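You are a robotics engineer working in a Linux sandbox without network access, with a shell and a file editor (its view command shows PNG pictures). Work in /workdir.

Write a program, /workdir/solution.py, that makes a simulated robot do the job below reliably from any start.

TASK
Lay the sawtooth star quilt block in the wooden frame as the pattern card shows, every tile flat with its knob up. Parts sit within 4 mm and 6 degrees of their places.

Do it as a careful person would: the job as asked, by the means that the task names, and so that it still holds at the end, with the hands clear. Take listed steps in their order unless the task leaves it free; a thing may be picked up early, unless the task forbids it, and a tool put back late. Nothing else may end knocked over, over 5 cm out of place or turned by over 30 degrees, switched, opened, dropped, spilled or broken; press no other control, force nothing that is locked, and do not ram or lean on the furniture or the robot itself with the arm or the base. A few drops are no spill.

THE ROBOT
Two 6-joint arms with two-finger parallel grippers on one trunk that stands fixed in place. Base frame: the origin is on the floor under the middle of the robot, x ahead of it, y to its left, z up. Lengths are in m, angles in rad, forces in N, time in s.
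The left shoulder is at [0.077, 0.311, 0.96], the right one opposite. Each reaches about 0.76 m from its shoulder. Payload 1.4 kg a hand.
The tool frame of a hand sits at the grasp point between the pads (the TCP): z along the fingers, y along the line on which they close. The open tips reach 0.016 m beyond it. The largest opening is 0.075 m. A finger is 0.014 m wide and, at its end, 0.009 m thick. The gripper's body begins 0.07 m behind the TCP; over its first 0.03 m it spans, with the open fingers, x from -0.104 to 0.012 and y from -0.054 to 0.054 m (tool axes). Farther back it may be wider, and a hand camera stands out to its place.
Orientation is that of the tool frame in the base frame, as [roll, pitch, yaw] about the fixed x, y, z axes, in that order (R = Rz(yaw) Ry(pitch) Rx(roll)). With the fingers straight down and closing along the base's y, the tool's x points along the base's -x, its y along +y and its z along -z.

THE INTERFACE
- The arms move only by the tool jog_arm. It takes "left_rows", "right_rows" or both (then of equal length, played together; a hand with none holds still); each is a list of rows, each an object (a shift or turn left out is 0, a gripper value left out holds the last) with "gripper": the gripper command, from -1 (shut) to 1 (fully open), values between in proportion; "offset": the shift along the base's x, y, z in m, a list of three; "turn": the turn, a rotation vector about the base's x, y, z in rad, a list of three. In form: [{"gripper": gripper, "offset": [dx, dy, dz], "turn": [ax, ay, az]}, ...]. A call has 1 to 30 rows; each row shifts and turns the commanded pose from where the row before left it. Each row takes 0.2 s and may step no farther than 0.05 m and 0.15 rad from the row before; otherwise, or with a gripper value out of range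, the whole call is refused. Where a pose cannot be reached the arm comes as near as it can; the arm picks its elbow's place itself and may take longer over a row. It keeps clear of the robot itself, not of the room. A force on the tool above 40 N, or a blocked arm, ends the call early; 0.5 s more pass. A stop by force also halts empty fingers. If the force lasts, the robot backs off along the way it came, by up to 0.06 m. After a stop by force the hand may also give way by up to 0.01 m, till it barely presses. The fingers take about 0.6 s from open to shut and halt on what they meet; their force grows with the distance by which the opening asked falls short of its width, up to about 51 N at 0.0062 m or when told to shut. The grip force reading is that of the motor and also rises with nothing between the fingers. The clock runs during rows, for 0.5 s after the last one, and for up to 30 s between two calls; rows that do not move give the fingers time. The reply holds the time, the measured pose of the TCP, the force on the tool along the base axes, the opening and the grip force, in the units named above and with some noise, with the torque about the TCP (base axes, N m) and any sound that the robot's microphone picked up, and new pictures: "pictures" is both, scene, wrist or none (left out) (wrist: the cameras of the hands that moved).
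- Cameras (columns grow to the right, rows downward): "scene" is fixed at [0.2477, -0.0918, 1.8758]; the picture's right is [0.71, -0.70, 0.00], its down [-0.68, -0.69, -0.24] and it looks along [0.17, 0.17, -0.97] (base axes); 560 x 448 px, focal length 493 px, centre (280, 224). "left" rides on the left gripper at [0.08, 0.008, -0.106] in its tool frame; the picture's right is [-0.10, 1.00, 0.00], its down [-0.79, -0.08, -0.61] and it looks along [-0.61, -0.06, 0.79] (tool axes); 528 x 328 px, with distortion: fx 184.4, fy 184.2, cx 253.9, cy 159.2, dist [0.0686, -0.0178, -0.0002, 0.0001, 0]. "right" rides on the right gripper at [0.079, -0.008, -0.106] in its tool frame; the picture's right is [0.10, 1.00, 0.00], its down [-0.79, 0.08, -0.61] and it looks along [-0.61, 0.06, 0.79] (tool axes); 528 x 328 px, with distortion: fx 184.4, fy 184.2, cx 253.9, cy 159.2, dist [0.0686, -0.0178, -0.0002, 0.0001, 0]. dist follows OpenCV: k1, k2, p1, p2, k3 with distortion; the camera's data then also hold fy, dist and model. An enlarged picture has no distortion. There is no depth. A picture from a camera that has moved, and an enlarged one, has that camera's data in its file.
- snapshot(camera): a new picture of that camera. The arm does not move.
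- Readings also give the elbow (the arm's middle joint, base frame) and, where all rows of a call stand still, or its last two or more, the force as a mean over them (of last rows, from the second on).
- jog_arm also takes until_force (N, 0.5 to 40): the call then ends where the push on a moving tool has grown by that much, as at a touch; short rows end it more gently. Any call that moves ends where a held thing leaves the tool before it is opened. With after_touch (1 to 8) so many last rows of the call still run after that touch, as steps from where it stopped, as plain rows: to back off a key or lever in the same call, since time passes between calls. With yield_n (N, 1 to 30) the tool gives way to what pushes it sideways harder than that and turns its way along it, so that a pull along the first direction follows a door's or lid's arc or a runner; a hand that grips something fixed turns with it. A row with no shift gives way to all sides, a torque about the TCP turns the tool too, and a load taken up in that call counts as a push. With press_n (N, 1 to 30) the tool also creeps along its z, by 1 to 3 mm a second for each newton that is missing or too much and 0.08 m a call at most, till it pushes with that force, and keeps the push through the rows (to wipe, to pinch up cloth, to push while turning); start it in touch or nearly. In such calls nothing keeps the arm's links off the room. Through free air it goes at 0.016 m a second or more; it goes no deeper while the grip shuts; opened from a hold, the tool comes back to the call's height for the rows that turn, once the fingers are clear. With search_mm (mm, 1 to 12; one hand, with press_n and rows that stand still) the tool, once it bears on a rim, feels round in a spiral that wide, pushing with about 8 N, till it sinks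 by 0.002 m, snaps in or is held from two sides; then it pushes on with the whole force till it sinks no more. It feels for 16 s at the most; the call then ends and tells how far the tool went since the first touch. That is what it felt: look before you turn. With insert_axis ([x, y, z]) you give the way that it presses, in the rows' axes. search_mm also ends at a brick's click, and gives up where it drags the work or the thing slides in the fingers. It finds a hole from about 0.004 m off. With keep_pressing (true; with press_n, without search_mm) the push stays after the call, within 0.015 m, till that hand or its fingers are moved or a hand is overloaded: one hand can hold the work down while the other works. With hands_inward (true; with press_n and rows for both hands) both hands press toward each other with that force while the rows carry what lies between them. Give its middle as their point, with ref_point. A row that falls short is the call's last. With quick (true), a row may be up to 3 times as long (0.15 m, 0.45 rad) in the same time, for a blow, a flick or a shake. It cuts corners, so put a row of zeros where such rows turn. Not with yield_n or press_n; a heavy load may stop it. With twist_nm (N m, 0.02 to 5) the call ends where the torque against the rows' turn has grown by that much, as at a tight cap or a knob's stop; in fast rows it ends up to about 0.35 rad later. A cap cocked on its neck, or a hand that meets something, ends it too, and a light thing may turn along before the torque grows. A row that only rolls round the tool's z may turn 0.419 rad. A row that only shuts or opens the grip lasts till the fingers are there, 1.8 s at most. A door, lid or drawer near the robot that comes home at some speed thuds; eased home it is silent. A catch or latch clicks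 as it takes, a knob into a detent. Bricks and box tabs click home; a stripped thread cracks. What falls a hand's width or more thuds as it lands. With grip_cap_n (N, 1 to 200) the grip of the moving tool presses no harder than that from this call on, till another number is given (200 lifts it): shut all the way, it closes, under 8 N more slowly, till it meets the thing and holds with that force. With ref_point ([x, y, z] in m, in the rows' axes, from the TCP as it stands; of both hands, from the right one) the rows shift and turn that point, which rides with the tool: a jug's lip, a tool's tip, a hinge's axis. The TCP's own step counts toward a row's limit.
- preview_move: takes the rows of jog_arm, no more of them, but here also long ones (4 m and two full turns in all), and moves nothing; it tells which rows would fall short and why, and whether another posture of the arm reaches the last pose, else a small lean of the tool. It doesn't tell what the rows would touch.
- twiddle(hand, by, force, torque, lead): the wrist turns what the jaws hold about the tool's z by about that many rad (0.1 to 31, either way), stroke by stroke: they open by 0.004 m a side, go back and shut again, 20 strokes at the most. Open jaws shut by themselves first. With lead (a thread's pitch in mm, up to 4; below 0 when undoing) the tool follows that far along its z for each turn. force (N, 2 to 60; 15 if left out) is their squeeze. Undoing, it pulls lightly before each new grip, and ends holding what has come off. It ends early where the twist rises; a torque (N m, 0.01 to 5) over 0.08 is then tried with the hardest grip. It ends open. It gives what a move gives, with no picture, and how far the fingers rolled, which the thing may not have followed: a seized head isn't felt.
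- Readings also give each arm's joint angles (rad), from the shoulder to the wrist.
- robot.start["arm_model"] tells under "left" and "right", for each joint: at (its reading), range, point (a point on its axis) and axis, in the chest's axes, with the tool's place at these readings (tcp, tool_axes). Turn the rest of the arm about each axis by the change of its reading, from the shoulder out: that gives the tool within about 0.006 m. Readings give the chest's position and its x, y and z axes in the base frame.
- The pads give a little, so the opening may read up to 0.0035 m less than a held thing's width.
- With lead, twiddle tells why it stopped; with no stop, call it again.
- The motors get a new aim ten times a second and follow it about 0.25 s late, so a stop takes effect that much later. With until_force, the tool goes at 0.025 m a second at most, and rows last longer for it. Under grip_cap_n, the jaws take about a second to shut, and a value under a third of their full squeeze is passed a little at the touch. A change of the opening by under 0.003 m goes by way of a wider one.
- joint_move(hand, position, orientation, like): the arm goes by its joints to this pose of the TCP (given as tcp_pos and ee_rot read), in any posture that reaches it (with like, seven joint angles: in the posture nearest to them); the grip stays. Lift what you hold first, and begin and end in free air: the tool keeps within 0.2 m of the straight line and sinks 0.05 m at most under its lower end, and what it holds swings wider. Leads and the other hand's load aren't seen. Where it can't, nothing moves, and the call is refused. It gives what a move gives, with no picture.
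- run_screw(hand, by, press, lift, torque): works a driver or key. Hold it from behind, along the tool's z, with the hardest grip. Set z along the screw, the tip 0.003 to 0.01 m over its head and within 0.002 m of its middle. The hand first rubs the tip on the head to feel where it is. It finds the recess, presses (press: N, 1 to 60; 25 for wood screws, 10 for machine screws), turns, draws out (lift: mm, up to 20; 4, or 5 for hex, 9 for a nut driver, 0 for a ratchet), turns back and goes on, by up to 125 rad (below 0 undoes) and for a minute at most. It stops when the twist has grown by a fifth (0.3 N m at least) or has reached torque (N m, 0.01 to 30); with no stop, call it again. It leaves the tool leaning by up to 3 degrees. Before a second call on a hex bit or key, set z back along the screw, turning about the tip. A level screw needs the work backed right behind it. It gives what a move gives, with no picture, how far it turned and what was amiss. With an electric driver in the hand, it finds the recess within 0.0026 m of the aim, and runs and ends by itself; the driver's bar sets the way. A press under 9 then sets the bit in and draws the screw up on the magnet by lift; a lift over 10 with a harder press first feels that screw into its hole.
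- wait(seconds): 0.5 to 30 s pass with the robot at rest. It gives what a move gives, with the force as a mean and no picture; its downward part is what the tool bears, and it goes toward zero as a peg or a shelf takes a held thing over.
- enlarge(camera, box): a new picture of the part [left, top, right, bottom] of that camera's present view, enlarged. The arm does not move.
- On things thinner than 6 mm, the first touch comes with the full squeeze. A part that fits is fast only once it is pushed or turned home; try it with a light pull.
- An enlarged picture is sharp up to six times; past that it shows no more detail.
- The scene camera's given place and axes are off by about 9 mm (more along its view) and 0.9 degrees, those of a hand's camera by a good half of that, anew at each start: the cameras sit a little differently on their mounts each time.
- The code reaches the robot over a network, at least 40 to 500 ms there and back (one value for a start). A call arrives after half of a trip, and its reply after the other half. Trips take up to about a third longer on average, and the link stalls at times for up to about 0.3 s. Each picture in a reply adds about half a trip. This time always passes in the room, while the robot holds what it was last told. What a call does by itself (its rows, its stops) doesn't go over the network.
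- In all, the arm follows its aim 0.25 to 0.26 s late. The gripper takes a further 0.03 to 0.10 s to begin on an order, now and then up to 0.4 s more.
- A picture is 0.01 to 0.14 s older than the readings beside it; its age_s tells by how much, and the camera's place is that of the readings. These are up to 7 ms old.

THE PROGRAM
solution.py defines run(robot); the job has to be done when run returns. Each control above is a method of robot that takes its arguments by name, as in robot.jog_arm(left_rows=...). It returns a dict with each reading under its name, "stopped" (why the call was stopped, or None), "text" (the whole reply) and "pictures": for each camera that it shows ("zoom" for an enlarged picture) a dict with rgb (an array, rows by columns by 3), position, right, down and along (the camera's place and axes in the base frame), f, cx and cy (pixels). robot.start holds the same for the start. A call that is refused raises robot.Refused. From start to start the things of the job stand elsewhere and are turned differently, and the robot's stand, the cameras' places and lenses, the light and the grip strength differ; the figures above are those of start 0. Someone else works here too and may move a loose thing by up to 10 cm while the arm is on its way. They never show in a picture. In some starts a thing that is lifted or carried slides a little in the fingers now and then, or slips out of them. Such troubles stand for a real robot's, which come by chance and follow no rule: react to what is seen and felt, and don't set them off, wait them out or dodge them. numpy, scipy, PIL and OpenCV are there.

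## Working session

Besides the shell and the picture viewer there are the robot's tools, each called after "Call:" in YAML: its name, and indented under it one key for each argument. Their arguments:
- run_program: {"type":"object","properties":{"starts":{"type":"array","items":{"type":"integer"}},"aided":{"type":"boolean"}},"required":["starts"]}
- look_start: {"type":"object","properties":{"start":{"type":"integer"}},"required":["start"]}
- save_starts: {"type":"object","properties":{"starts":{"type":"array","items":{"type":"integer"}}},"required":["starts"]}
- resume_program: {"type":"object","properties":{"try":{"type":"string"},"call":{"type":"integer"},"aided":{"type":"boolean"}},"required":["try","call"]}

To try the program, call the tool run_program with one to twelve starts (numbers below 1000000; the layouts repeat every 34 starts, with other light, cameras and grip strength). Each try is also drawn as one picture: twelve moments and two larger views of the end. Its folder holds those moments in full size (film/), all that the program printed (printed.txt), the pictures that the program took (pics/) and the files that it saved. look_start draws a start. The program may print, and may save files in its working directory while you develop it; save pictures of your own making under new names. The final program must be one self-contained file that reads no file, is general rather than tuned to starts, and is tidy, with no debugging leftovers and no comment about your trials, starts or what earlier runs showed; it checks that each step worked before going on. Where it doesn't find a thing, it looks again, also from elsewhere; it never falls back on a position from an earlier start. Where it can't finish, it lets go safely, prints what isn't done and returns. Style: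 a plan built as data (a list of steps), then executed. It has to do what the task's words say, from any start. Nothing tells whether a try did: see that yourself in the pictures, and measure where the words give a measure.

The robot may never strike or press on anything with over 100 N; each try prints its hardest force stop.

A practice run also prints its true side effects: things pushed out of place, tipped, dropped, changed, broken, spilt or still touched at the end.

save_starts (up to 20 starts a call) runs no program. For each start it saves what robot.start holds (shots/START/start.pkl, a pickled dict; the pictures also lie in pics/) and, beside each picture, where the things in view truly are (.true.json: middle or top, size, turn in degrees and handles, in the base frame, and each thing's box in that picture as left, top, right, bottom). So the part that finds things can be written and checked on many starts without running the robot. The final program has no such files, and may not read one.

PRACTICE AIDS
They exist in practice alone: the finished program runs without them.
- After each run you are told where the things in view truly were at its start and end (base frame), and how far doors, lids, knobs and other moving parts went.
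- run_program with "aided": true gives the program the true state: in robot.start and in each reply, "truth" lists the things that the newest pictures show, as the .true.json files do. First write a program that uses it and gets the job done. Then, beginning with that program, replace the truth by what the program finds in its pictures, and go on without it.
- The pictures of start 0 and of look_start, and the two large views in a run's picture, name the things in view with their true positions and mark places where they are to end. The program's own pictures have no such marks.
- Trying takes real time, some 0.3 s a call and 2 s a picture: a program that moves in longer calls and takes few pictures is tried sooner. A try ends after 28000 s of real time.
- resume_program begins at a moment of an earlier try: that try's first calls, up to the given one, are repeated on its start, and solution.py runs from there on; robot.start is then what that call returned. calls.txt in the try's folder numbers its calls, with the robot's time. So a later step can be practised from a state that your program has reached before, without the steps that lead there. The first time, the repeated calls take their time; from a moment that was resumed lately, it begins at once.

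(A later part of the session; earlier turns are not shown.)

```bash
cd /workdir && sed -n 1,330p src/f_job.py
```

```text
# ---------------------------------------------------------------- the job

CARRY_HEIGHT = 0.052        # over the board
LINE_UP_HEIGHT = 0.005      # of a tile over the frame's rim
MOVES_PER_SLOT, MOVES_TO_GATHER = 18, 50
DODGES = 0.0007 * np.array([[0, 0, 0], [1, 1, 0], [-1, -1, 0], [1, -1, 0]])    # for a tile that does not go in
# Places to look at: in the base frame for the frame; from the frame for the card and the tiles.
FRAME_LOOKOUTS = [(0.42, -0.03), (0.45, -0.2), (0.45, 0.15), (0.55, 0.0), (0.3, 0.0)]
CARD_LOOKOUTS = [(0.3, 0), (0.3, 0.15), (0.3, -0.15), (0.2, 0), (0.4, 0), (0.25, 0.35), (0.25, -0.35)]
TILE_LOOKOUTS = [(-0.08, 0.3), (0.17, 0.32), (0.2, 0.0), (-0.12, 0.0), (-0.08, -0.3), (0.17, -0.32)]
MORE_LOOKOUTS = [(x, y) for y in (-0.5, -0.18, 0.18, 0.5) for x in (-0.15, 0.05, 0.27)]


@contextmanager
def starting_afresh():
    """Report a trouble; the loop round this then goes on from whatever state things are in."""
    try:
        yield
    except Trouble as trouble:
        print(f"Trying again: {trouble}.")
        dbg("TROUBLE", trouble)  #D


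class Job:
    def __init__(self, robot):
        self.link, self.calibration = Link(robot), Calibration()
        self.arms = [Arm(self.link, side, self.calibration) for side in ROOTS]
        self.slots = block_slots()
        self.tiles = []         # the loose tiles that are known
        self.ground = []        # places where tiles have lain, so the table is there
        self.card = None
        self.doubted = []       # the slots whose tiles may have been pushed
        self.spoiled = []       # the arms and poses with which something has failed
        self.working = None     # the arm that is out over the table
        import debug; debug.CLOCK[0] = lambda: self.link.readings["time_s"]  #D

    # ------------------------------------------------------------ getting about

    @property
    def frame(self):
        return self.calibration.frame()

    def laid(self):
        return [slot for slot in self.slots if slot.laid is not None]

    def in_frame(self, pose):
        return abs(apply(inv(self.frame), pose[:3, 3])[:2]).max() < FRAME_OUTER

    def inside(self):
        """The loose tiles in the frame, the highest first."""
        return sorted((tile for tile in self.tiles if self.in_frame(tile.pose)), key=lambda tile: -tile.pose[2, 3])

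    def on_plate(self, pose):
        return apart(pose, self.frame) < 0.03 and tilt_of(pose) < 0.13

    def room(self, without=None):
        return self.room_with([tile for tile in self.tiles if tile is not without], self.spoiled)

    def room_with(self, tiles, spoiled=()):
        """The room as it would be with just these loose tiles."""
        poses = [tile.pose for tile in tiles] + [self.frame @ slot.laid for slot in self.laid()]
        return Room(self.frame, self.card, poses, spoiled)

    def go(self, arm, hand, width=None):
        """Travel to a pose, once the other arm is out of the way."""
        if self.working not in (arm, None):
            self.park(self.working)
        self.working = arm
        arm.travel(hand, self.frame[2, 3] + CARRY_HEIGHT, width)

    def park(self, arm):
        rest = forward(arm.side, [0.7 * OUTWARD[arm.side], 0.1, 1.75, 1.29, 0, 0])
        arm.travel(rest, self.frame[2, 3] + 2 * CARRY_HEIGHT)
        self.working = None if self.working is arm else self.working

    def look_over(self, place, standoff, arms=None, swing=0.0):
        """Point the camera of the better placed arm at a place, turned by swing from straight on."""
        back = make_pose(shift=(0, 0, -standoff))
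        hands = np.array([hand_pose(place, heading, lean) @ back for heading in HEADINGS
                          for lean in np.radians([0, 10, 20, 30, 40, 50])])
        options = []
        for arm in arms or self.arms:
            rolls = self.calibration.joints(arm.side, hands)[:, 5]
            costs = self.room().cost(arm, hands) + (rolls - swing) ** 2 + 0.3 * (arm is not self.working)
            options.append((costs.min(), arm, hands[costs.argmin()]))
        cost, arm, hand = min(options, key=lambda option: option[0])
        if not np.isfinite(cost):
            return self.look_over(place, standoff + 0.06, arms, swing) if standoff < 0.5 else None
        self.go(arm, hand, None if arm.tile else WIDEST)
        return arm

    # ------------------------------------------------------------ finding things

    def knobs(self, frame, but=None):
        return [apply(frame @ slot.laid, knob_body()) for slot in self.laid() if slot is not but]

    def sight_frame(self, arm, view, error, search=False):
        """The frame's pose as this picture shows it, or None. The calibration and the view learn from it."""
        guess = spot_frame(view, self.frame[2, 3]) if search else self.frame
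        loose = self.tiles + ([Tile(arm.tile.colour, view.hand @ arm.grip)] if arm.tile else [])
        bodies = [body for tile in loose if self.in_frame(tile.pose) for body in tile.bodies()]
        fit = fit_frame(view, guess, error, bodies + self.knobs(guess))
        spread = np.sqrt(np.diag(inv(fit.information)))
        dbg("frame", fit.support, fit.samples, 1000 * difference(fit.pose, self.frame), "sd", 1000 * spread)  #D
        if fit.support < 0.6 or fit.samples < 100 or tilt_of(fit.pose) > 0.15 or spread[3:].max() > 0.004:
            return None
        quarters = round((yaw_of(self.frame) - yaw_of(fit.pose)) / (np.pi / 2))
        fit.pose = fit.pose @ flat_pose((0, 0, 0), quarters * np.pi / 2)
        self.calibration.learn(arm.side, arm.joints, view, fit)
        change = arm.hand @ inv(view.hand)
        view.hand, view.camera = arm.hand, change @ view.camera
        return change @ fit.pose

    def sight_over_frame(self, arm):
        """A picture from close over the frame, and the frame's pose in it."""
        expected = inv(arm.hand) @ self.frame
        view = arm.look((0.008, 0, 0.026), 320)
        frame = self.sight_frame(arm, view, 0.007)
        if frame is None:
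            view = arm.look()
            frame = self.sight_frame(arm, view, 0.025)
        if frame is None:
            self.find_frame([arm])
        if frame is None or apart(frame, arm.hand @ expected) > 0.015:
            raise Trouble("the frame is not where it was")
        return view, frame

    def find_frame(self, arms=None):
        """Look for the frame where it was last seen, then all over the table."""
        for place in [self.frame[:2, 3], *FRAME_LOOKOUTS]:
            arm = self.look_over((*place, self.frame[2, 3]), 0.22, arms)
            if arm and self.sight_frame(arm, arm.look(), 0.02, search=True) is not None:
                return
        raise Trouble("the frame was not found")

    def calibrate(self, arm):
        """Learn where an arm's camera sits and how its readings err."""
        for place in FRAME_LOOKOUTS:
            if self.look_over((*place, self.frame[2, 3]), 0.22, [arm]) and arm.find_fingers():
                break
        else:
            raise Trouble(f"the {arm.side} camera does not make out its fingers")
        if self.sight_frame(arm, arm.look(), 0.02, search=True) is None:
            self.find_frame([arm])
        for standoff, swing in ((0.12, 1.2), (0.12, -1.2), (0.1, 0)):
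            self.look_over(self.frame[:3, 3], standoff, [arm], swing)
            view = arm.look_at(self.frame[:3, 3], 0.4)
            if self.sight_frame(arm, view, 0.02) is None:
                self.sight_frame(arm, arm.look(), 0.02, search=True)

    def read_card(self):
        for offset in CARD_LOOKOUTS:
            arm = self.look_over(self.frame[:3, 3] + (*offset, 0.08), 0.36)
            if not arm:
                continue
            wide = arm.look()
            for outline in many_coloured(wide)[:3]:
                ray = np.r_[(outline.mean(0) - wide.centre) / wide.f, 1]
                view = arm.look(apply(arm.mount, ray), 2.6 * np.ptp(outline, axis=0).max())
                for block in filter(None, (read_block(view, shape, self.slots) for shape in many_coloured(view))):
                    self.card, colours = block
                    for slot, colour in zip(self.slots, colours):
                        slot.colour = colour
                    dbg("card", self.card[:3, 3], self.card[:3, 2], view.camera[:3, 3], [c[0] for c in colours])  #D
                    return
        raise Trouble("the pattern card could not be read")

    def missing(self, colour):
        """How many tiles of a colour are neither laid nor known to lie about."""
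        wanted = sum(slot.colour == colour and slot.laid is None for slot in self.slots)
        return wanted - sum(tile.colour == colour for tile in self.tiles)

    def unknown_patches(self, view, colour):
        """Places with a patch of a colour that no known thing accounts for."""
        known = [tile.pose for tile in self.tiles if tile.colour == colour]
        known += [self.frame @ slot.laid for slot in self.laid() if slot.colour == colour]
        outline = OUTLINES[KIND_OF[colour]]
        bodies = [apply(pose, prism(outline * 1.35, -0.003, TILE_THICK + 0.003)) for pose in known]
        if colour == "yellow":
            sunflower = prism(ring(12)[:, :2] * (PLATE_HALF + 0.003), FRAME_TOP, FRAME_TOP + 0.001)
            bodies.append(apply(self.frame, sunflower))
        places = colour_patches(view, colour, self.frame[2, 3] + 0.005, view.covering(bodies))
        return [place for place in places
                if place[0] > 0.1 and reach_to(place) < 0.8 and not self.printed(view, place)]

    def printed(self, view, place):
        """Whether what a picture shows at a place on the table is in truth the block on the card."""
        eye, spot = view.eye(self.card), apply(inv(self.card), place)
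        crossing = eye + (spot - eye) * eye[2] / max(eye[2] - spot[2], 0.01)
        return spot[2] < -0.02 and abs(crossing[:2]).max() < 0.65 * CARD_BLOCK

    def sunk(self, pose):
        """Whether a loose tile may lie down between the frame's rim and its plate."""
        return self.in_frame(pose) and apart(pose, self.frame) > PLATE_HALF

    def note_tile(self, view, colour, place):
        """Add the tile that a picture shows near place to the known ones."""
        fit = spot_tile(view, colour, place - UP * 0.005, 0.03, self.sunk(flat_pose(place)))
        height = fit.pose[2, 3] - self.frame[2, 3]
        dbg("spot", colour, fit.support, fit.samples, fit.pose[:3, 3] * 1000, np.degrees(tilt_of(fit.pose)), np.degrees(yaw_of(fit.pose)))  #D
        if fit.support < 0.45 or fit.samples < 45 or not -0.035 < height < 0.05:
            return
        if any(slot.colour == colour and apart(self.frame @ slot.laid, fit.pose) < 0.012 for slot in self.laid()):
            return
        self.tiles = [tile for tile in self.tiles if tile.colour != colour or apart(tile.pose, fit.pose) > 0.02]
        self.tiles.append(Tile(colour, fit.pose))
        self.ground.append(fit.pose[:2, 3])

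    def scan(self, arm):
        """Look closely at whatever the arm's camera shows that may be an unknown tile."""
        wide, tried = arm.look(), []
        while True:
            places = [(colour, place) for colour in KIND_OF if self.missing(colour) > 0
                      for place in self.unknown_patches(wide, colour)
                      if norm(wide.local(place)) < 0.55 and all(norm(place - other) > 0.015 for other in tried)]
            if not places:
                return
            place = min((place for _, place in places), key=lambda place: norm(wide.local(place)))
            view = arm.look_at(place, 0.26)
            tried.append(place)
            for colour, other in places:
                if other is place or view.sees(view.project(other + ring(6) * 0.035)[None]).all():
                    tried.append(other)
                    self.note_tile(view, colour, other)

    def survey(self, lookouts=TILE_LOOKOUTS):
        """Look over the table till all tiles are known."""
        for offset in lookouts:
            if all(self.missing(colour) <= 0 for colour in KIND_OF):
                return
            arm = self.look_over(self.frame[:3, 3] + (*offset, 0), 0.22)
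            if arm:
                self.scan(arm)
        dbg("missing", [self.missing(colour) for colour in KIND_OF])  #D

    def search_near(self, place):
        """Find a tile again that is no longer where it was. On the sunflower, a yellow one makes no patch."""
        self.survey([place[:2] - self.frame[:2, 3]])
        arm = self.missing("yellow") > 0 and self.look_over(self.frame[:3, 3], 0.12)
        if arm:
            plate = apply(self.frame, UP * (FRAME_TOP + 0.005))
            self.note_tile(arm.look_at(plate, 0.2), "yellow", plate)
        self.survey()

    def sight_tile(self, arm, tile, error):
        """Measure a loose tile anew; one that is gone is searched for.

        On the plate, whose height the same picture tells, the measure is exact."""
        view, frame = None, None
        if self.on_plate(tile.pose):
            view, frame = self.sight_over_frame(arm)
        view = view or arm.look_at(apply(tile.pose, UP * TILE_THICK), 0.17)
        near = [other for other in self.tiles if 0.025 < apart(other.pose, tile.pose) < 0.1]
        view.hidden = view.covering([body for other in near for body in other.bodies()])
        sunk = self.sunk(tile.pose)
        fit = fit_loose(view, tile.colour, [tile.pose], min(error, 0.008), slack_of(0.15, 0.2, 0.01, 0.01), sunk)
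        credit = fit.support - TIPPED_DOUBT * tipped(fit.pose)
        if credit < 0.64 or tipped(fit.pose):
            other = spot_tile(view, tile.colour, tile.pose[:3, 3], 0.03 + error, sunk)
            fit = other if other.support > credit + 0.05 else fit
        dbg("tile", tile.colour, fit.support, fit.samples, 1000 * difference(fit.pose, tile.pose))  #D
        if fit.support < 0.4 or fit.samples < 35:
            self.spoiled.append((arm, arm.hand))
            self.tiles.remove(tile)
            self.search_near(tile.pose[:3, 3])
            raise Trouble(f"a {tile.colour} tile is not where it was")
        if frame is not None and self.on_plate(fit.pose):
            seat = inv(frame) @ fit.pose
            fit = fit_flat(view, tile.colour, frame @ flat_pose((*seat[:2, 3], FRAME_TOP), yaw_of(seat)), 0.003)
            dbg("plate", fit.support, fit.samples, 1000 * difference(inv(frame) @ fit.pose, seat))  #D
        tile.pose = min(Slot(tile.kind, fit.pose).turns(), key=lambda pose: norm(pose - tile.pose))

    # ------------------------------------------------------------ taking and setting down

    def free_spots(self, tile):
        """Places to set a tile down, the plate first, each with a cost.

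        That is least close to the frame and out of the way to the tiles that lie far out."""
        frame, radius = self.frame, norm(OUTLINES[tile.kind], axis=1).max()
        ground = cv2.convexHull(np.float32([*self.ground, *square_outline(FRAME_OUTER, frame[:3, 3])]))
        taken = [underside(other.kind, other.pose) for other in self.tiles]
        taken.append(apply(frame, np.c_[square_outline(FRAME_OUTER), np.zeros(4)]))
        taken = [np.float32(outline[:, :2]) for outline in taken]
        far = [other.pose[:3, 3] for other in self.tiles if other is not tile and reach_to(other.pose[:3, 3]) > FAR]
        spots = [(apply(frame, UP * FRAME_TOP), 0.0)]
        for x, y in product(np.arange(-0.21, 0.22, 0.03), np.arange(-0.39, 0.4, 0.03)):
            place = frame[:3, 3] + (x, y, 0)
            if (cv2.pointPolygonTest(ground, place[:2], False) > 0
                    and all(cv2.pointPolygonTest(outline, place[:2], True) < -radius - 0.01 for outline in taken)):
                outlying = abs(x - 0.02) + radius > 0.155 or abs(y) + radius > 0.32
                spots.append((place, 4 * outlying + 2 * any(norm(place - other) < 0.2 for other in far)))
        return spots

    def routes(self, tile, slot):
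        """The routes of a tile into this slot or, if it is not due there, later into its own next one."""
        own = [other for other in self.slots if other.colour == tile.colour]
        inside = self.inside()
        due = slot in own and inside in ([], [tile])
        slot = slot if slot in own else min(own, key=lambda other: other.laid is not None)
        room = self.room(tile if tile in inside else None)
        return Routes(self.arms, room, slot, self.free_spots(tile), due, plate_free=not inside)

    def way_cost(self, arm, tile, routes, hands):
        """The cost of a tile's whole way if an arm takes it in each of these poses."""
        return self.room(tile).cost(arm, hands) + routes.onward(arm, self.on_plate(tile.pose))

    def hover(self, arm, tile, poses_now, costs_now, width):
        """Bring the hand over the cheapest of the poses that it may take at a tile. Gives that pose's index."""
        for attempt in range(4):
            hands = poses_now()
            costs = costs_now() + min(attempt, 1) * norm(hands[..., :3, :3] - arm.hand[:3, :3], axis=(-1, -2))
            if not np.isfinite(costs.min()):
                raise Trouble(f"the {arm.side} arm cannot get at the {tile.colour} tile")
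            choice = np.unravel_index(costs.argmin(), costs.shape)
            off = difference(run_up(hands[choice]), arm.hand)
            if attempt and norm(off[:3]) < 0.3 and norm(off[3:5]) < 0.014:
                dbg("grasp", arm.side, costs.min(), np.degrees(np.pi - tilt_of(inv(tile.pose) @ hands[choice])), arm.joints_for(hands[choice]))  #D
                return choice
            self.go(arm, run_up(hands[choice]), width)
            self.sight_tile(arm, tile, 0.015)
        self.spoiled.append((arm, hands[choice]))
        raise Trouble(f"the {arm.side} hand does not come over the {tile.colour} tile")

    def straddle(self, arm, tile, grasp):
        """Bring the open fingers about a tile; grasp is their pose in the tile's axes.

        The hand is trimmed into place; on a stretched arm it slides in anew till it is near enough."""
        stretched = arm.joints_for(tile.pose @ grasp)[ELBOW] < STRETCHED
        across, along, _ = grasp[:3, 1]
        axes = (tile.pose @ flat_pose((0, 0, 0), np.arctan2(-across, along)))[:3, :3].T
```

```bash
cd /workdir && sed -n 330,760p src/f_job.py
```

```text
        axes = (tile.pose @ flat_pose((0, 0, 0), np.arctan2(-across, along)))[:3, :3].T
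        tolerances = [0.06, 0.1, 0.1, 0.003, 0.006, 0.0028] if stretched else [0.025, 0.08, 0.08, 0.002, 0.004, 0.0016]
        weights = block_diag(axes, axes) / np.array(tolerances)[:, None]
        allowance = UP * (-0.001 if stretched else 0.003)
        arm.slide(make_pose(shift=allowance) @ tile.pose @ grasp)
        for rounds_left in (3, 2, 1, 0):
            self.sight_tile(arm, tile, 0.005)
            error = difference(tile.pose @ grasp @ PAD, arm.hand @ PAD)
            dbg("pick error", stretched, norm(weights @ error), 1000 * axes @ error[:3], 1000 * axes @ error[3:])  #D
            if norm(error[3:]) > 0.025 or norm(error[:3]) > 0.35:
                self.spoiled.append((arm, arm.hand))
                raise Trouble(f"the {tile.colour} tile is not between the fingers")
            if norm(weights @ error) < 1.4 or not rounds_left:
                return
            if stretched:
                allowance = allowance + 0.5 * np.clip(error[3:], -0.005, 0.005)
                arm.slide(run_up(tile.pose @ grasp))
                arm.slide(make_pose(shift=allowance) @ tile.pose @ grasp)
            else:
                arm.trim(PAD, tile.pose @ grasp @ PAD, weights, 3)

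    def take(self, arm, tile, grasps, cost_of):
        """Shut the fingers on a tile, in the cheapest of these grasps."""
        choice = self.hover(arm, tile, lambda: tile.pose @ grasps, lambda: cost_of(tile.pose @ grasps), OPENING)
        self.straddle(arm, tile, grasps[choice])
        grip = inv(arm.hand) @ tile.pose
        arm.set_width(0.0)
        dbg("width", arm.width)  #D
        if not arm.gripping:
            self.spoiled.append((arm, arm.hand))
            self.back_off(arm)
            raise Trouble(f"the fingers missed a {tile.colour} tile")
        self.tiles.remove(tile)
        arm.tile, arm.grip = tile, grip

    def pick(self, arm, tile, routes):
        """Take a tile by its knob. Tells whether its pose in the fingers is known exactly."""
        self.take(arm, tile, GRASPS, lambda hands: self.way_cost(arm, tile, routes, hands))
        dbg("unsqueezed", 1000 * difference(arm.grip, squeezed(arm.grip)))  #D
        arm.grip = squeezed(arm.grip)
        exact = self.on_plate(tile.pose)
        if exact:
            fit = arm.sight_held(arm.look(apply(arm.grip, UP * TILE_THICK), 230))
            exact = fit.support > 0.4 and fit.samples > 35
            arm.grip = fit.pose if exact else arm.grip
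        arm.slide(raised(arm.hand, HOVER))
        arm.check_grip()
        return exact

    def set_upright(self, tile):
        """Pinch a tile that has tipped over and put it down with its knob up. Tells whether an arm could."""
        grasps = pinches(tile.kind)
        costs = {arm: self.room(tile).cost(arm, tile.pose @ grasps).min() for arm in self.arms}
        arm = min(costs, key=costs.get)
        dbg("upright", tile.colour, 1000 * tile.pose[:3, 3], tile.pose[:3, 2], arm.side, costs[arm])  #D
        if not np.isfinite(costs[arm]):
            return False
        self.take(arm, tile, grasps, lambda hands: self.room(tile).cost(arm, hands))
        arm.slide(raised(arm.hand, HOVER))
        self.let_go()
        return True

    def back_off(self, arm):
        """Open the fingers and lift them off the knob, or draw them out from under a pinched tile."""
        away = -arm.hand[:3, 2] if arm.pinching else UP
        arm.set_width(OPENING * (0.7 if arm.pinching else 1))
        arm.tile = arm.grip = None
        arm.slide(make_pose(shift=away * (HOVER + 0.005)) @ arm.hand)

    def resting_place(self, arm, slot):
        """Where a held tile that cannot go into a slot is best set down."""
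        if not arm.pinching:
            return self.routes(arm.tile, slot).destination(arm, False)[0]
        spots = self.free_spots(arm.tile)[1:]
        poses = np.array([[flat_pose(place, yaw) for yaw in HEADINGS] for place, _ in spots])
        poses = poses @ aslant(arm.tile.kind, arm.grip)
        costs = self.room().cost(arm, poses @ inv(arm.grip)) + [[extra] for _, extra in spots]
        dbg("aslant", costs.min(), 1000 * poses.reshape(-1, 4, 4)[costs.argmin()][:3, 3])  #D
        if not np.isfinite(costs.min()):
            raise Trouble("there is nowhere to put the tile")
        return poses.reshape(-1, 4, 4)[costs.argmin()]

    def set_down(self, arm, pose):
        """Put the held tile on the plate or on a free spot."""
        tile = arm.tile
        self.go(arm, raised(pose, 0.025) @ inv(arm.grip))
        arm.check_grip()
        if self.on_plate(pose):
            seat = inv(self.frame) @ pose
            pose = self.sight_over_frame(arm)[1] @ seat
        arm.slide(raised(pose, 0.003) @ inv(arm.grip))
        tolerances = np.array([0.1, 0.1, 0.2, 0.008, 0.008, 0.002])
        arm.trim(arm.grip, raised(pose, 0.0015), np.diag(1 / tolerances), 2, free=False)
        arm.check_grip()
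        held = arm.hand @ arm.grip
        dbg("set down", 1000 * difference(held, pose))  #D
        tile.pose = flat_pose((*held[:2, 3], pose[2, 3]), yaw_of(held))
        self.tiles.append(tile)
        self.back_off(arm)
        self.sight_tile(arm, tile, 0.008)

    def let_go(self, slot=None):
        """Put down a tile that is still held; one that has left the fingers is searched for."""
        for arm in self.arms:
            if arm.tile and arm.gripping:
                arm.tile.pose = arm.hand @ arm.grip
                self.set_down(arm, self.resting_place(arm, slot))
            elif arm.tile:
                place = (arm.hand @ arm.grip)[:3, 3]
                self.back_off(arm)
                self.search_near(place)

    def shove(self, tile, way):
        """Push a tile along the table. Tells whether an arm could."""
        cost, arm = self.room(tile).best_shover(self.arms, tile, way)
        dbg("shove", tile.colour, 1000 * tile.pose[:3, 3], {}, way, arm.side, cost)  #D
        if not np.isfinite(cost):
            return False
        variant, lean = self.hover(arm, tile, lambda: shoves(arm, tile, way)[0],
                                   lambda: self.room(tile).shove_cost(arm, tile, way), WIDEST * (way in DRAGS))
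        before = tile.pose
        start, touch, end = shoves(arm, tile, way)[:, variant, lean]
        press = 0.0 if way in SWEEPS else SHOVE_PRESS
        for hand in start, raised(touch, -press), raised(end, -press):
            arm.slide(hand)
            dbg("stroke off", 1000 * (inv(flat_pose((0, 0, 0), arm.joints[0]))[:3, :3] @ difference(arm.hand @ make_pose(shift=(0, 0, 0.016)), hand @ make_pose(shift=(0, 0, 0.016)))[3:]), arm.joints[2])  #D
        arm.slide(raised(arm.hand, HOVER))
        tile.pose = nudged(before, difference(end, touch) * [0, 0, 0, 0.7, 0.7, 0])
        self.sight_tile(arm, tile, 0.015)
        dbg("SHOVED r", way, 1000 * norm((before[:3, 3] - ROOTS[arm.side])[:2]), 1000 * norm((tile.pose[:3, 3] - ROOTS[arm.side])[:2]), 1000 * difference(tile.pose, before))  #D
        stayed = apart(tile.pose, before) < 0.0045
        tile.caught = stayed and (way == DRAW or tile.caught)
        if stayed and way != DRAW:
            self.spoiled.append((arm, touch))
        return True

    def best_shove(self, tile):
        """The shove that a tile needs before it can be grasped well, whatever else lies about; or None."""
        room = self.room_with([])
        cost = room.grasp_cost(self.arms, tile.pose)
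        if (cost > EASY and not tile.caught and reach_to(tile.pose[:3, 3]) > FAR
                and room.best_shover(self.arms, tile, DRAW)[0] < HARDEST):
            return DRAW
        if cost > HARDEST:
            return min(room.ways_aside(self.arms, tile.pose), key=lambda way: room.best_shover(self.arms, tile, way)[0])
        return None

    def in_the_way(self, tile, way):
        """The loose tiles that hinder a grasp or a shove of this one, the worst first."""
        def cost(*tiles):
            room = self.room_with(tiles)
            return room.grasp_cost(self.arms, tile.pose) if way is None else room.best_shover(self.arms, tile, way)[0]

        near = [other for other in self.tiles if other is not tile and apart(other.pose, tile.pose) < 0.25]
        if cost(*near) < min(cost() + 1.4, HARDEST) or cost(*near) < EASY + 1:
            return []
        free, costs = cost(), {other: cost(other) for other in near}
        return sorted((other for other in near if costs[other] > free + 0.5), key=costs.get, reverse=True)

    # ------------------------------------------------------------ laying a tile in the frame

    def gaps(self, kind, pose):
        """The gaps that a tile at this pose in the frame leaves to what is about it."""
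        outline = underside(kind, pose)[:, :2]
        others = [underside(slot.kind, slot.laid)[:, :2] for slot in self.laid() if apart(slot.laid, pose) < 0.075]
        to_rim = FRAME_INNER - (outline @ ring(4)[:, :2].T).max(0)
        return np.r_[to_rim, [gap(outline, other) for other in [square_outline(PLATE_HALF), *others]]]

    def roomiest(self, kind, pose):
        """The pose near this one that leaves the widest gaps."""
        def tightness(shift):
            gaps = self.gaps(kind, make_pose(shift=(*shift / 1000, 0)) @ pose)
            return np.log(np.exp(-gaps / 0.0005).sum()) + 0.15 * shift @ shift

        shift = minimize(tightness, np.zeros(2), method="Powell", options={"xtol": 0.02, "ftol": 0.001}).x
        return make_pose(shift=(*shift / 1000, 0)) @ pose

    def line_up(self, arm, entry, dodge):
        """Bring the held tile to where the shoulder's arc leads it through entry, a pose in the frame's axes.

        Gives its height over entry."""
        kind = arm.tile.kind
        for _ in range(9):
            view, frame = self.sight_over_frame(arm)
            arm.check_grip(view)
            frame = frame @ make_pose(shift=dodge)
            goal, held = frame @ entry, arm.hand @ arm.grip
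            arc = arm.jacobian(arm.grip)[:, SHOULDER]
            arc /= arc[5]
            height = held[2, 3] - goal[2, 3]
            arriving = nudged(held, -arc * height)
            off, ready = difference(goal, arriving), nudged(goal, arc * LINE_UP_HEIGHT)
            room = self.gaps(kind, inv(frame) @ arriving).min()
            lowest = underside(kind, inv(frame) @ held)[:, 2].min() - FRAME_TOP
            dbg("insert", "h", 1000 * height, 1000 * lowest, "off", 1000 * off, "room", 1000 * room)  #D
            if (height < 0.008 and norm(off[:2]) < 0.045 and norm(off[3:5]) < 0.0015
                    and room > self.gaps(kind, entry).min() - 0.00055):
                return height
            if lowest < 0.0015:
                arm.heave(LINE_UP_HEIGHT - lowest)
            elif norm(off[3:5]) > 0.02 or norm(off[:3]) > 0.15:
                self.go(arm, raised(ready, 0.02) @ inv(arm.grip))
            elif height > 0.016 or norm(off[:2]) > 0.045 or abs(off[2]) > 0.06:
                arm.slide(raised(ready, 0.003) @ inv(arm.grip))
                continue
            along_arc = np.eye(3) - np.outer(arc[3:] - UP, UP)
            weights = block_diag(np.diag([1 / 0.022, 1 / 0.022, 1 / 0.011]), along_arc / [[0.0004], [0.0004], [0.002]])
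            arm.trim(arm.grip, ready, weights)
        raise Trouble(f"the {arm.tile.colour} tile cannot be lined up")

    def sink(self, arm, height):
        """Lower the held tile, this high over the rim, into the frame. Gives the frame's pose once it is in."""
        for depth in (0.005, 0.008):
            arm.heave(-height - depth)
            frame = self.sight_over_frame(arm)[1]
            arm.check_grip()
            heights = underside(arm.tile.kind, inv(frame) @ arm.hand @ arm.grip)[:, 2] - FRAME_TOP
            dbg("sunk", 1000 * heights)  #D
            if heights.max() < -0.0012:
                return frame
            height = heights.mean()
        arm.heave(LINE_UP_HEIGHT - height)
        return None

    def insert(self, arm, slot, goal):
        """Lay the held tile in its slot; goal is its pose there, in the frame's axes."""
        entry = raised(self.roomiest(slot.kind, goal), FRAME_TOP - FLOOR_TOP)
        dbg("entry", 1000 * difference(entry, goal)[3:5], 1000 * self.gaps(slot.kind, entry).min())  #D
        self.go(arm, self.frame @ raised(entry, 0.024) @ inv(arm.grip))
        for dodge in DODGES:
            frame = self.sink(arm, self.line_up(arm, entry, dodge))
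            if frame is not None:
                break
            self.doubt(slot)
        else:
            self.spoiled.append((arm, arm.hand))
            raise Trouble(f"the {slot.colour} tile does not go in")
        snug = make_pose(shift=slot.snug + UP * 0.003) @ (goal if slot.snug.any() else self.roomiest(slot.kind, goal))
        tolerances = np.array([0.05, 0.05, 0.03, 0.0008, 0.0008, 0.002])
        arm.trim(arm.grip, frame @ snug, np.diag(1 / tolerances), 2, free=False)
        dbg("release", 1000 * difference(inv(frame) @ arm.hand @ arm.grip, goal))  #D
        slot.laid = make_pose(shift=slot.snug / 2) @ goal
        self.doubted.insert(0, slot)
        self.back_off(arm)
        if self.lies_right(slot, *self.sight_over_frame(arm)):
            self.doubted.remove(slot)

    # ------------------------------------------------------------ checking laid tiles

    def doubt(self, slot):
        """Note that the tiles about a slot have to be looked at again."""
        self.doubted += [other for other in self.laid()
                         if apart(other.pose, slot.pose) < 0.07 and other not in self.doubted]

    def lies_right(self, slot, view, frame):
        """Whether a picture shows a slot's tile flat in its place; if so, its pose is noted."""
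        hidden = view.covering(self.knobs(frame, slot))
        fit = fit_tile(view, slot.colour, frame @ slot.laid, 0.004, slack_of(0.1, 0.1, 0.004, 0.004), hidden, True)
        pose = inv(frame) @ fit.pose
        dbg("judge", slot.colour, fit.support, fit.samples, 1000 * slot.error(pose))  #D
        if fit.support < 0.45 or fit.samples < 40 or tilt_of(pose) > 0.08 or pose[2, 3] > FLOOR_TOP + 0.0045:
            return False
        flat = flat_pose((*pose[:2, 3], FLOOR_TOP), yaw_of(pose))
        fit = fit_flat(view, slot.colour, frame @ flat, 0.002, hidden, True)
        error = slot.error(inv(frame) @ fit.pose)
        dbg("laid", fit.support, 1000 * error[2:5])  #D
        if fit.support < 0.4 or abs(error[2]) > 0.08 or norm(error[3:5]) > 0.0034:
            return False
        slot.laid = inv(frame) @ fit.pose
        return True

    def inspect(self):
        """Look at the doubted tiles, if need be from several sides; one that lies wrong counts as loose again."""
        sights = []
        while self.doubted:
            slot = self.doubted[0]
            right = any(self.lies_right(slot, *sight) for sight in sights[-2:])
            for standoff, swing in ((0.07, 0), (0.055, 0.8), (0.055, -0.8)):
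                arm = not right and self.look_over(apply(self.frame, slot.pose[:3, 3]), standoff, swing=swing)
                if arm:
                    sights.append(self.sight_over_frame(arm))
                    right = self.lies_right(slot, *sights[-1])
            self.doubted.remove(slot)
            if not right:
                self.tiles.append(Tile(slot.colour, self.frame @ slot.laid))
                slot.laid = None
                self.doubt(slot)
                raise Trouble(f"a {slot.colour} tile does not lie right")

    # ------------------------------------------------------------ the steps of the plan

    def next_tiles(self, colour):
        """The tiles to choose from for a slot of this colour; what lies loose in the frame goes first."""
        inside = sorted(self.inside(), key=lambda tile: tile.colour == colour and self.on_plate(tile.pose))
        if not inside and not any(tile.colour == colour for tile in self.tiles):
            self.survey(TILE_LOOKOUTS + MORE_LOOKOUTS)
        return inside[:1] or [tile for tile in self.tiles if tile.colour == colour]

    def best_arm(self, tile, routes):
        """The least cost of a tile's whole way, and the arm that then takes it first."""
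        return min(((self.way_cost(arm, tile, routes, tile.pose @ GRASPS).min() + 0.3 * (arm is not self.working), arm)
                    for arm in self.arms), key=lambda option: option[0])

    def move(self, tile, slot, depth=2):
        """Take a tile one stage on: knob up, within reach, out of the way, onto the plate, or into the slot.

        What lies in its way is moved first, to this depth. Tells whether a hand could get at any."""
        if tipped(tile.pose) and self.set_upright(tile):
            return True
        way = None if self.in_frame(tile.pose) else self.best_shove(tile)
        if depth and any(self.move(other, slot, depth - 1) for other in self.in_the_way(tile, way)):
            return True
        if way is not None and self.shove(tile, way):
            return True
        routes = self.routes(tile, slot)
        cost, arm = self.best_arm(tile, routes)
        dbg("choose", slot and slot.colour, slot and slot.pose[:2, 3] * 1000, cost, arm.side, tile.colour, tile.pose[:3, 3] * 1000)  #D
        if not np.isfinite(cost):
            return not self.in_frame(tile.pose) and any(self.shove(tile, side) for side in SWEEPS)
        pose, direct = routes.destination(arm, self.pick(arm, tile, routes))
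        pose = self.frame @ inv(routes.room.frame) @ pose if direct or self.on_plate(pose) else pose
        dbg("destination", direct, pose[:3, 3] * 1000, arm.joints_for(pose @ inv(arm.grip)))  #D
        if direct:
            self.insert(arm, slot, inv(self.frame) @ pose)
        else:
            self.set_down(arm, pose)
        return True

    def advance(self, tiles, slot=None):
        """Move the handiest of these tiles; failing that, look at each anew. Tells whether a hand could get at any."""
        if len(tiles) > 1:
            routes = self.routes(tiles[0], slot)
            tiles = sorted(tiles, key=lambda tile: (self.best_arm(tile, routes)[0], reach_to(tile.pose[:3, 3])))
        if any(self.move(tile, slot) for tile in tiles):
            return True
        for tile in tiles:
            arm = self.look_over(tile.pose[:3, 3], 0.08)
            if arm:
                self.sight_tile(arm, tile, 0.015)
            if self.move(tile, slot):
                return True
        return False

    def gather(self):
        """Bring in the tiles that lie far out, before knobs in the frame stand in the hand's way."""
        for _ in range(MOVES_TO_GATHER):
            with starting_afresh():
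                self.let_go()
                full = Room(self.frame, self.card, [self.frame @ slot.pose for slot in self.slots], [])
                remote = [tile for tile in self.tiles if self.best_shove(tile) is not None
                          or full.grasp_cost(self.arms, tile.pose) > EASY + 1]
                if not self.advance(self.inside()[:1] or remote):
                    return

    def lay(self, last):
        """Work till all slots up to this one are filled."""
        while True:
            slots = [slot for slot in self.slots[:self.slots.index(last) + 1]
                     if (slot.laid is None or slot in self.doubted) and slot.moves < MOVES_PER_SLOT]
            if not slots:
                return
            if self.link.readings["time_s"] > TIME_LIMIT: return  #D
            slots[0].moves += 1
            with starting_afresh():
                self.let_go(slots[0])
                empty = [slot for slot in slots + self.slots if slot.laid is None]
                if not empty or self.doubted and not any(self.sunk(tile.pose) for tile in self.tiles):
                    self.inspect()
                elif not self.advance(self.next_tiles(empty[0].colour), empty[0]):
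                    slots[0].moves += MOVES_PER_SLOT // 2
                    raise Trouble(f"no {empty[0].colour} tile was found that a hand can get at")

    def check_block(self):
        """Look over all laid tiles once more, and mend what is wrong."""
        self.doubted = self.laid()
        self.lay(self.slots[:LIMIT][-1])


def carry_out(step, *arguments):
    """Do a step of the plan, in up to three attempts. Tells whether it worked."""
    for _ in range(3):
        try:
            step(*arguments)
            return True
        except Trouble as trouble:
            print(f"Trouble: {trouble}.")
            dbg("TROUBLE", trouble)  #D
        finally:  #D
            save()  #D
    return False


def run(robot):
    job = Job(robot)
    parking = [(job.park, arm) for arm in job.arms]
    plan = [*parking,
            *((job.calibrate, arm) for arm in job.arms),
            (job.read_card,),
            (job.survey,),
            (job.gather,),
            *((job.lay, slot) for slot in job.slots[:LIMIT]),
            (job.check_block,)]
    for step in plan:
        if not carry_out(*step):
            break
    for step in [(job.let_go,), *parking]:
        carry_out(*step)
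    unsure = [f"{slot.colour or ''} {slot.kind}".strip() for slot in job.slots
              if slot.laid is None or slot in job.doubted]
    print(f"Not laid: {', '.join(unsure)}." if unsure else "The block is laid.")
```

```bash
cd /workdir && cat t93.py; echo ------; cat t94.py; echo -----; cat t97.py; grep -n "shove \|SHOVED\|TROUBLE" runs/037_start230/dbg.txt | cut -c1-170 | head -100
```

```text
from t82 import *
import quilt
log=pickle.load(open('runs/036_start230/log.pkl','rb'))
job=Sim(Rb(0)); job.log=[]; rebuild(job,log,60,480)
print(1000*job.calibration.state[:12]); print(1000*job.calibration.state[24:36])
pickle.dump(job.calibration.state,open('cal230.pkl','wb'))
room=job.room_with([])
arm=job.arms[1]
for back in range(-15,36,3):
    p=np.array([.821,-.3906,.739]); u=(p-ROOTS['right'])*[1,1,0]; u/=norm(u)
    t=Tile('yellow',flat_pose(p-u*back/1000,np.radians(-83.6)))
    out=[]
    for way in (DRAW,1,-1,2,-2):
        c=room.shove_cost(arm,t,way); v,l=np.unravel_index(c.argmin(),c.shape); out.append('%d: %4.1f v%d %.0f'%(way,c.min(),v,np.degrees(SHOVE_LEANS[l]+0.17*(abs(way)==2))))
    h=shoves(arm,t,2)[1,0,-1]
    print('%.0f'%(1000*norm((t.pose[:3,3]-ROOTS['right'])[:2])),out, job.calibration.joints('right',h), '%.2f'%job.calibration.idle_bend('right',job.calibration.joints('right',h)))
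------
from t82 import *
import quilt
job=Sim(Rb(0)); job.log=[]; job.calibration.state[:]=pickle.load(open('cal230.pkl','rb'))
room=job.room_with([])
arm=job.arms[1]
L0=quilt.SHOVE_LEANS.copy()
def limit(yaw=-83.6):
    for back in range(-30,36):
        p=np.array([.821,-.3906,.739]); u=(p-ROOTS['right'])*[1,1,0]; u/=norm(u)
        t=Tile('yellow',flat_pose(p-u*back/1000,np.radians(yaw)))
        c=room.shove_cost(arm,t,2)
        if np.isfinite(c.min()):
            v,l=np.unravel_index(c.argmin(),c.shape)
            return '%.0f cost %.1f v%d lean %.0f'%(1000*norm((t.pose[:3,3]-ROOTS['right'])[:2]),c.min(),v,np.degrees(quilt.SHOVE_LEANS[l]+0.1))
for extra in (0,0.04,0.07,0.1):
  quilt.SHOVE_LEANS=L0+extra
  for slant in (-0.25,-0.15,0,0.15,0.25):
    quilt.VARIANTS[2]=[(side,slant,(0,0,0),2.5) for side in (1,-1)]
    print(extra,slant,limit())
-----
from t82 import *
log=pickle.load(open('runs/031_start66/log.pkl','rb'))
job=Sim(Rb(0)); job.log=[]; rebuild(job,log,60,600)
for s,c in zip(job.slots,['green']*4+['red']*4+['yellow']*4+['blue']*4): s.colour=c
job.ground=[(.25,-.35),(.6,-.3),(.6,.3),(.25,.3)]
for s in job.slots[:4]: s.laid=s.pose
for p,tilt in [((.212,-.145,.741),.28),((.205,0,.741),.35),((.205,0,.741),0),((.205,.25,.741),.35),((.23,.1,.741),.3),((.25,.1,.741),.3)]:
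    t=Tile('red',nudged(flat_pose(p,-1.85),np.r_[0,-tilt,0,0,0,0])); job.tiles=[t]
    R=job.routes(t,job.slots[4]); c,arm=job.best_arm(t,R); H=t.pose@GRASPS; C=job.way_cost(arm,t,R,H); h,l=np.unravel_index(C.argmin(),C.shape)
    print(p,tilt,arm.side,'%.1f'%c,'grasp %.1f'%job.room(t).grasp_cost(job.arms,t.pose),'head %.0f lean %.0f'%(np.degrees(HEADINGS[h]-1.85),np.degrees(LEANS[l])),'behind %.1f off %.1f'%(1000*behind_stand(H[h,l]),1000*off_stand(H[h,l])),apply(H[h,l],LENS)*1000,job.best_shove(t))
32:  87.8 v34 shove yellow [ 731.72 -421.88  734.42] {} 0 right 2.418
39: 104.2 v36 SHOVED r 0 681.968 667.156 [ -0.81   2.2   28.15 -14.77   1.54   2.2 ]
50: 123.3 v39 shove yellow [ 745.24 -125.07  738.1 ] {} 0 right 2.355
57: 134.3 v41 SHOVED r 0 708.358 694.910 [  1.03   2.22  17.03 -13.69  -0.61   0.98]
58: 134.3 v41 shove yellow [ 735.   -134.86  738.22] {} 0 right 2.176
65: 143.0 v43 SHOVED r 0 694.939 682.829 [ -2.78   0.11 -62.14 -11.47  -4.07   1.17]
66: 143.0 v43 shove yellow [ 723.64 -139.24  738.26] {} 0 right 1.830
73: 157.9 v45 SHOVED r 0 682.007 673.583 [   4.99    0.09 -297.77   -8.03   -2.62    0.38]
74: 157.9 v45 shove yellow [ 714.82 -142.15  738.25] {} 0 right 1.562
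81: 166.8 v47 SHOVED r 0 672.993 673.978 [ -7.75  -0.7  -53.4    0.94   0.31   0.58]
94: 190.2 v51 shove green [ 777.91 -265.43  737.25] {} 0 right 2.961
101: 202.0 v53 SHOVED r 0 717.281 702.195 [  1.84  -1.38   8.87 -15.19   1.83   1.13]
102: 202.0 v53 shove green [ 761.3  -264.62  738.68] {} 0 right 2.096
109: 210.8 v55 SHOVED r 0 702.192 690.781 [ -2.13  -2.49  -7.44 -11.45   0.45   0.79]
110: 210.8 v55 shove green [ 749.83 -263.85  738.37] {} 0 right 1.835
117: 219.6 v57 SHOVED r 0 690.819 677.029 [ -3.37   3.62  11.96 -13.69  -2.34   1.21]
118: 219.6 v57 shove green [ 736.17 -265.83  738.4 ] {} 0 right 1.642
125: 228.3 v59 SHOVED r 0 677.190 666.165 [ -2.03   0.16   9.43 -11.03  -0.27   1.3 ]
126: 228.3 v59 shove blue [736.98  55.05 736.94] {} -2 left 6.596
133: 248.2 v61 SHOVED r -2 721.253 723.012 [-0.9  -0.76 -6.41  1.09 -2.21  0.81]
134: 248.2 v61 shove blue [741.78  59.33 736.85] {} -2 left 7.216
141: 263.9 v63 SHOVED r -2 723.669 722.461 [-2.63  0.36 13.12 -3.38 -5.85  0.33]
142: 263.9 v63 shove blue [738.95  53.05 737.11] {} -2 right 7.397
149: 286.2 v65 SHOVED r -2 764.349 765.403 [ 2.55  0.23 18.89  0.59  1.16  1.87]
150: 286.2 v65 shove blue [740.64  50.09 740.54] {} -2 right 7.514
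157: 302.3 v67 SHOVED r -2 765.499 765.351 [ -7.74  -7.25 -10.16   0.59  -1.47   1.35]
158: 302.3 v67 shove blue [740.93  49.43 740.59] {} -2 left 7.635
165: 325.4 v69 SHOVED r -2 724.842 723.000 [-3.31  3.42  7.38 -3.84 -5.17  0.89]
166: 325.4 v69 shove blue [738.52  50.31 737.43] {} -2 left 7.570
173: 334.8 v71 SHOVED r -2 723.279 724.458 [ 1.55 -1.45  0.5   0.98 -0.76  0.2 ]
174: 334.8 v71 shove blue [740.18  50.61 737.15] {} -2 left 7.925
181: 350.9 v73 SHOVED r -2 724.490 728.277 [-4.3  -3.39  8.08  3.87 -0.44  0.52]
182: 350.9 v73 shove blue [743.98  49.87 736.93] {} -2 right 8.683
189: 371.7 v75 SHOVED r -2 765.507 769.858 [-2.48 -4.54  6.71  3.05  3.63  1.16]
190: 371.7 v75 shove blue [747.48  46.48 739.79] {} -2 right 8.634
197: 381.3 v77 SHOVED r -2 769.603 772.195 [ 0.83 -3.85  4.7   1.57  2.64  1.35]
198: 381.3 v77 shove blue [749.34  47.99 739.83] {} -2 right 9.066
205: 397.4 v79 SHOVED r -2 771.790 769.422 [ 10.91  83.69 105.71  -0.73  -3.81   5.37]
206: 397.4 v79 shove blue [747.32  45.83 744.16] {} -2 left 8.816
214: 423.7 v82 SHOVED r -2 732.562 731.562 [ 2.96 -1.86  2.31 -0.31  2.09  0.44]
215: 423.7 v82 shove blue [748.97  54.03 737.2 ] {} -2 left 9.994
222: 439.9 v84 SHOVED r -2 731.877 732.483 [-2.04 -0.61 -0.41  0.88  0.68  0.62]
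223: 439.9 v84 shove blue [750.38  55.23 736.75] {} -2 left 10.972
230: 456.1 v86 SHOVED r -2 732.158 731.781 [ 1.61 -3.72  0.26 -0.14  0.74  0.98]
231: 456.1 v86 shove blue [749.03  53.55 737.47] {} -2 right 10.856
238: 478.6 v88 SHOVED r -2 772.977 776.749 [ 0.62 -5.85 12.63  2.84  2.74  1.61]
239: 478.6 v88 shove blue [753.16  50.53 740.08] {} -2 right 11.078
246: 494.7 v90 SHOVED r -2 776.226 773.740 [  -20.13    49.14 -2297.15    -0.88    -3.76     5.17]
247: 494.7 v90 shove blue [750.88  48.37 744.37] {} -2 left 8.784
252: 515.5 v92 TROUBLE the left arm was stopped: stopped in row 5 (left hand): the arm was blocked; the commanded pose is now the measured one
253: 515.5 v92 shove blue [753.93  58.77 735.93] {} -2 left 11.758
257: 521.3 v93 TROUBLE the left arm was stopped: stopped in row 5 (left hand): the arm was blocked; the commanded pose is now the measured one
258: 521.3 v93 shove blue [753.63  59.19 736.33] {} -2 left 11.667
262: 527.1 v94 TROUBLE the left arm was stopped: stopped in row 5 (left hand): the arm was blocked; the commanded pose is now the measured one
263: 527.1 v94 shove blue [754.06  59.13 736.12] {} -2 left 11.729
267: 533.0 v95 TROUBLE the left arm was stopped: stopped in row 5 (left hand): the arm was blocked; the commanded pose is now the measured one
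268: 533.0 v95 shove blue [754.1   58.7  736.14] {} -2 left 11.761
275: 543.0 v97 SHOVED r -2 734.574 736.135 [-2.99 -1.71 -4.81  0.65 -2.88  0.46]
276: 543.0 v97 shove blue [755.15  57.79 736.84] {} -2 left 12.623
283: 559.1 v99 SHOVED r -2 735.815 734.860 [ 1.69 -0.73  5.35  0.41  4.07  0.61]
284: 559.1 v99 shove blue [754.63  60.19 737.4 ] {} -2 left 13.104
292: 574.9 v101 SHOVED r -2 734.408 735.716 [-3.81 -1.22 -2.58  1.21 -0.51  0.39]
293: 574.9 v101 shove blue [754.63  57.58 736.66] {} -2 right 13.719
301: 598.0 v104 SHOVED r -2 777.870 762.505 [ -1.41   1.74  12.58  -4.33 -25.93   1.09]
302: 598.0 v104 shove blue [748.26  28.18 739.77] {} -2 right 9.245
309: 613.9 v106 SHOVED r -2 762.141 764.358 [ -7.77  -9.99 -12.22   2.27   0.39   1.31]
310: 613.9 v106 shove blue [750.21  28.42 740.22] {} -2 right 9.797
317: 630.9 v108 SHOVED r -2 764.426 767.292 [ 7.47 -5.64  2.11  2.81  0.76  1.48]
318: 630.9 v108 shove blue [752.78  29.84 739.55] {} -2 right 11.370
325: 647.0 v110 SHOVED r -2 766.244 768.325 [ -8.87 -10.71 -12.89   2.19   0.25   1.05]
326: 647.0 v110 shove blue [753.72  30.26 740.22] {} -2 right 11.575
333: 662.8 v112 SHOVED r -2 768.811 759.108 [ -0.22  -1.22  14.44   0.6  -24.55   1.06]
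334: 662.8 v112 shove blue [754.44   6.6  739.54] {} -2 right 8.691
341: 671.9 v114 SHOVED r -2 759.002 748.099 [  0.99  -0.79  50.25  -1.01 -25.6    1.07]
342: 671.9 v114 shove blue [753.39 -19.18 739.13] {} -2 right 6.370
349: 681.3 v116 SHOVED r -2 748.261 741.701 [ -3.09   1.12  43.37   2.93 -25.75   1.47]
350: 681.3 v116 shove blue [756.17 -44.15 739.13] {} 0 right 5.281
357: 690.8 v118 SHOVED r 0 741.481 731.853 [  0.4    0.59   1.43 -10.33   0.22   1.27]
358: 690.8 v118 shove blue [746.5  -46.36 738.82] {} 0 right 3.997
365: 699.6 v120 SHOVED r 0 731.971 718.923 [ -0.33   0.57   1.03 -12.15  -4.77   1.19]
366: 699.6 v120 shove blue [734.92 -52.35 738.51] {} 0 right 3.201
373: 708.5 v122 SHOVED r 0 718.858 705.491 [  2.61   3.3  -53.12 -13.04  -3.26   1.46]
374: 708.5 v122 shove blue [721.95 -55.99 738.58] {} 0 right 2.916
381: 717.3 v124 SHOVED r 0 705.571 703.312 [  2.43   0.19 -53.39  -1.63  -2.13   1.29]
382: 717.3 v124 shove blue [720.54 -58.47 738.35] {} -1 right 3.213
389: 732.4 v126 SHOVED r -1 702.710 701.297 [ -6.69  -5.21  71.77  11.09 -37.6    0.64]
390: 732.4 v126 shove blue [731.02 -96.17 738.32] {} 0 right 2.551
397: 747.8 v128 SHOVED r 0 701.692 690.142 [  4.31  -0.29 -71.07 -11.13  -3.09   1.88]
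398: 747.8 v128 shove blue [ 720.56 -100.12  738.15] {} 0 right 2.143
405: 762.6 v130 SHOVED r 0 690.011 690.689 [ -7.2   -2.71 -19.43   0.67   0.14   1.32]
406: 762.6 v130 shove blue [721.09 -99.98 738.66] {} -1 right 2.407
413: 771.7 v132 SHOVED r -1 689.747 687.023 [ -4.14  -6.73 128.65   7.51 -38.83   0.42]
414: 771.7 v132 shove blue [ 728.73 -142.51  738.01] {} 0 right 2.002
421: 786.8 v134 SHOVED r 0 687.016 678.453 [   0.91    0.19 -105.48   -8.06   -3.14    1.56]
422: 786.8 v134 shove blue [ 720.99 -147.06  737.44] {} 0 right 1.717
429: 801.5 v136 SHOVED r 0 678.069 678.256 [ -1.85  -3.16 -13.97   0.17   0.09   1.08]
744:1149.7 v233 TROUBLE the red tile is not between the fingers
1268:1737.1 v390 shove blue [ 720.71 -146.7   738.39] {} -1 right 3.087
1275:1747.6 v392 SHOVED r -1 675.837 675.404 [ -6.63  -3.81  60.13   7.67 -40.2    1.08]
1276:1747.6 v392 shove blue [ 725.81 -186.56  738.34] {} 0 right 1.668
```

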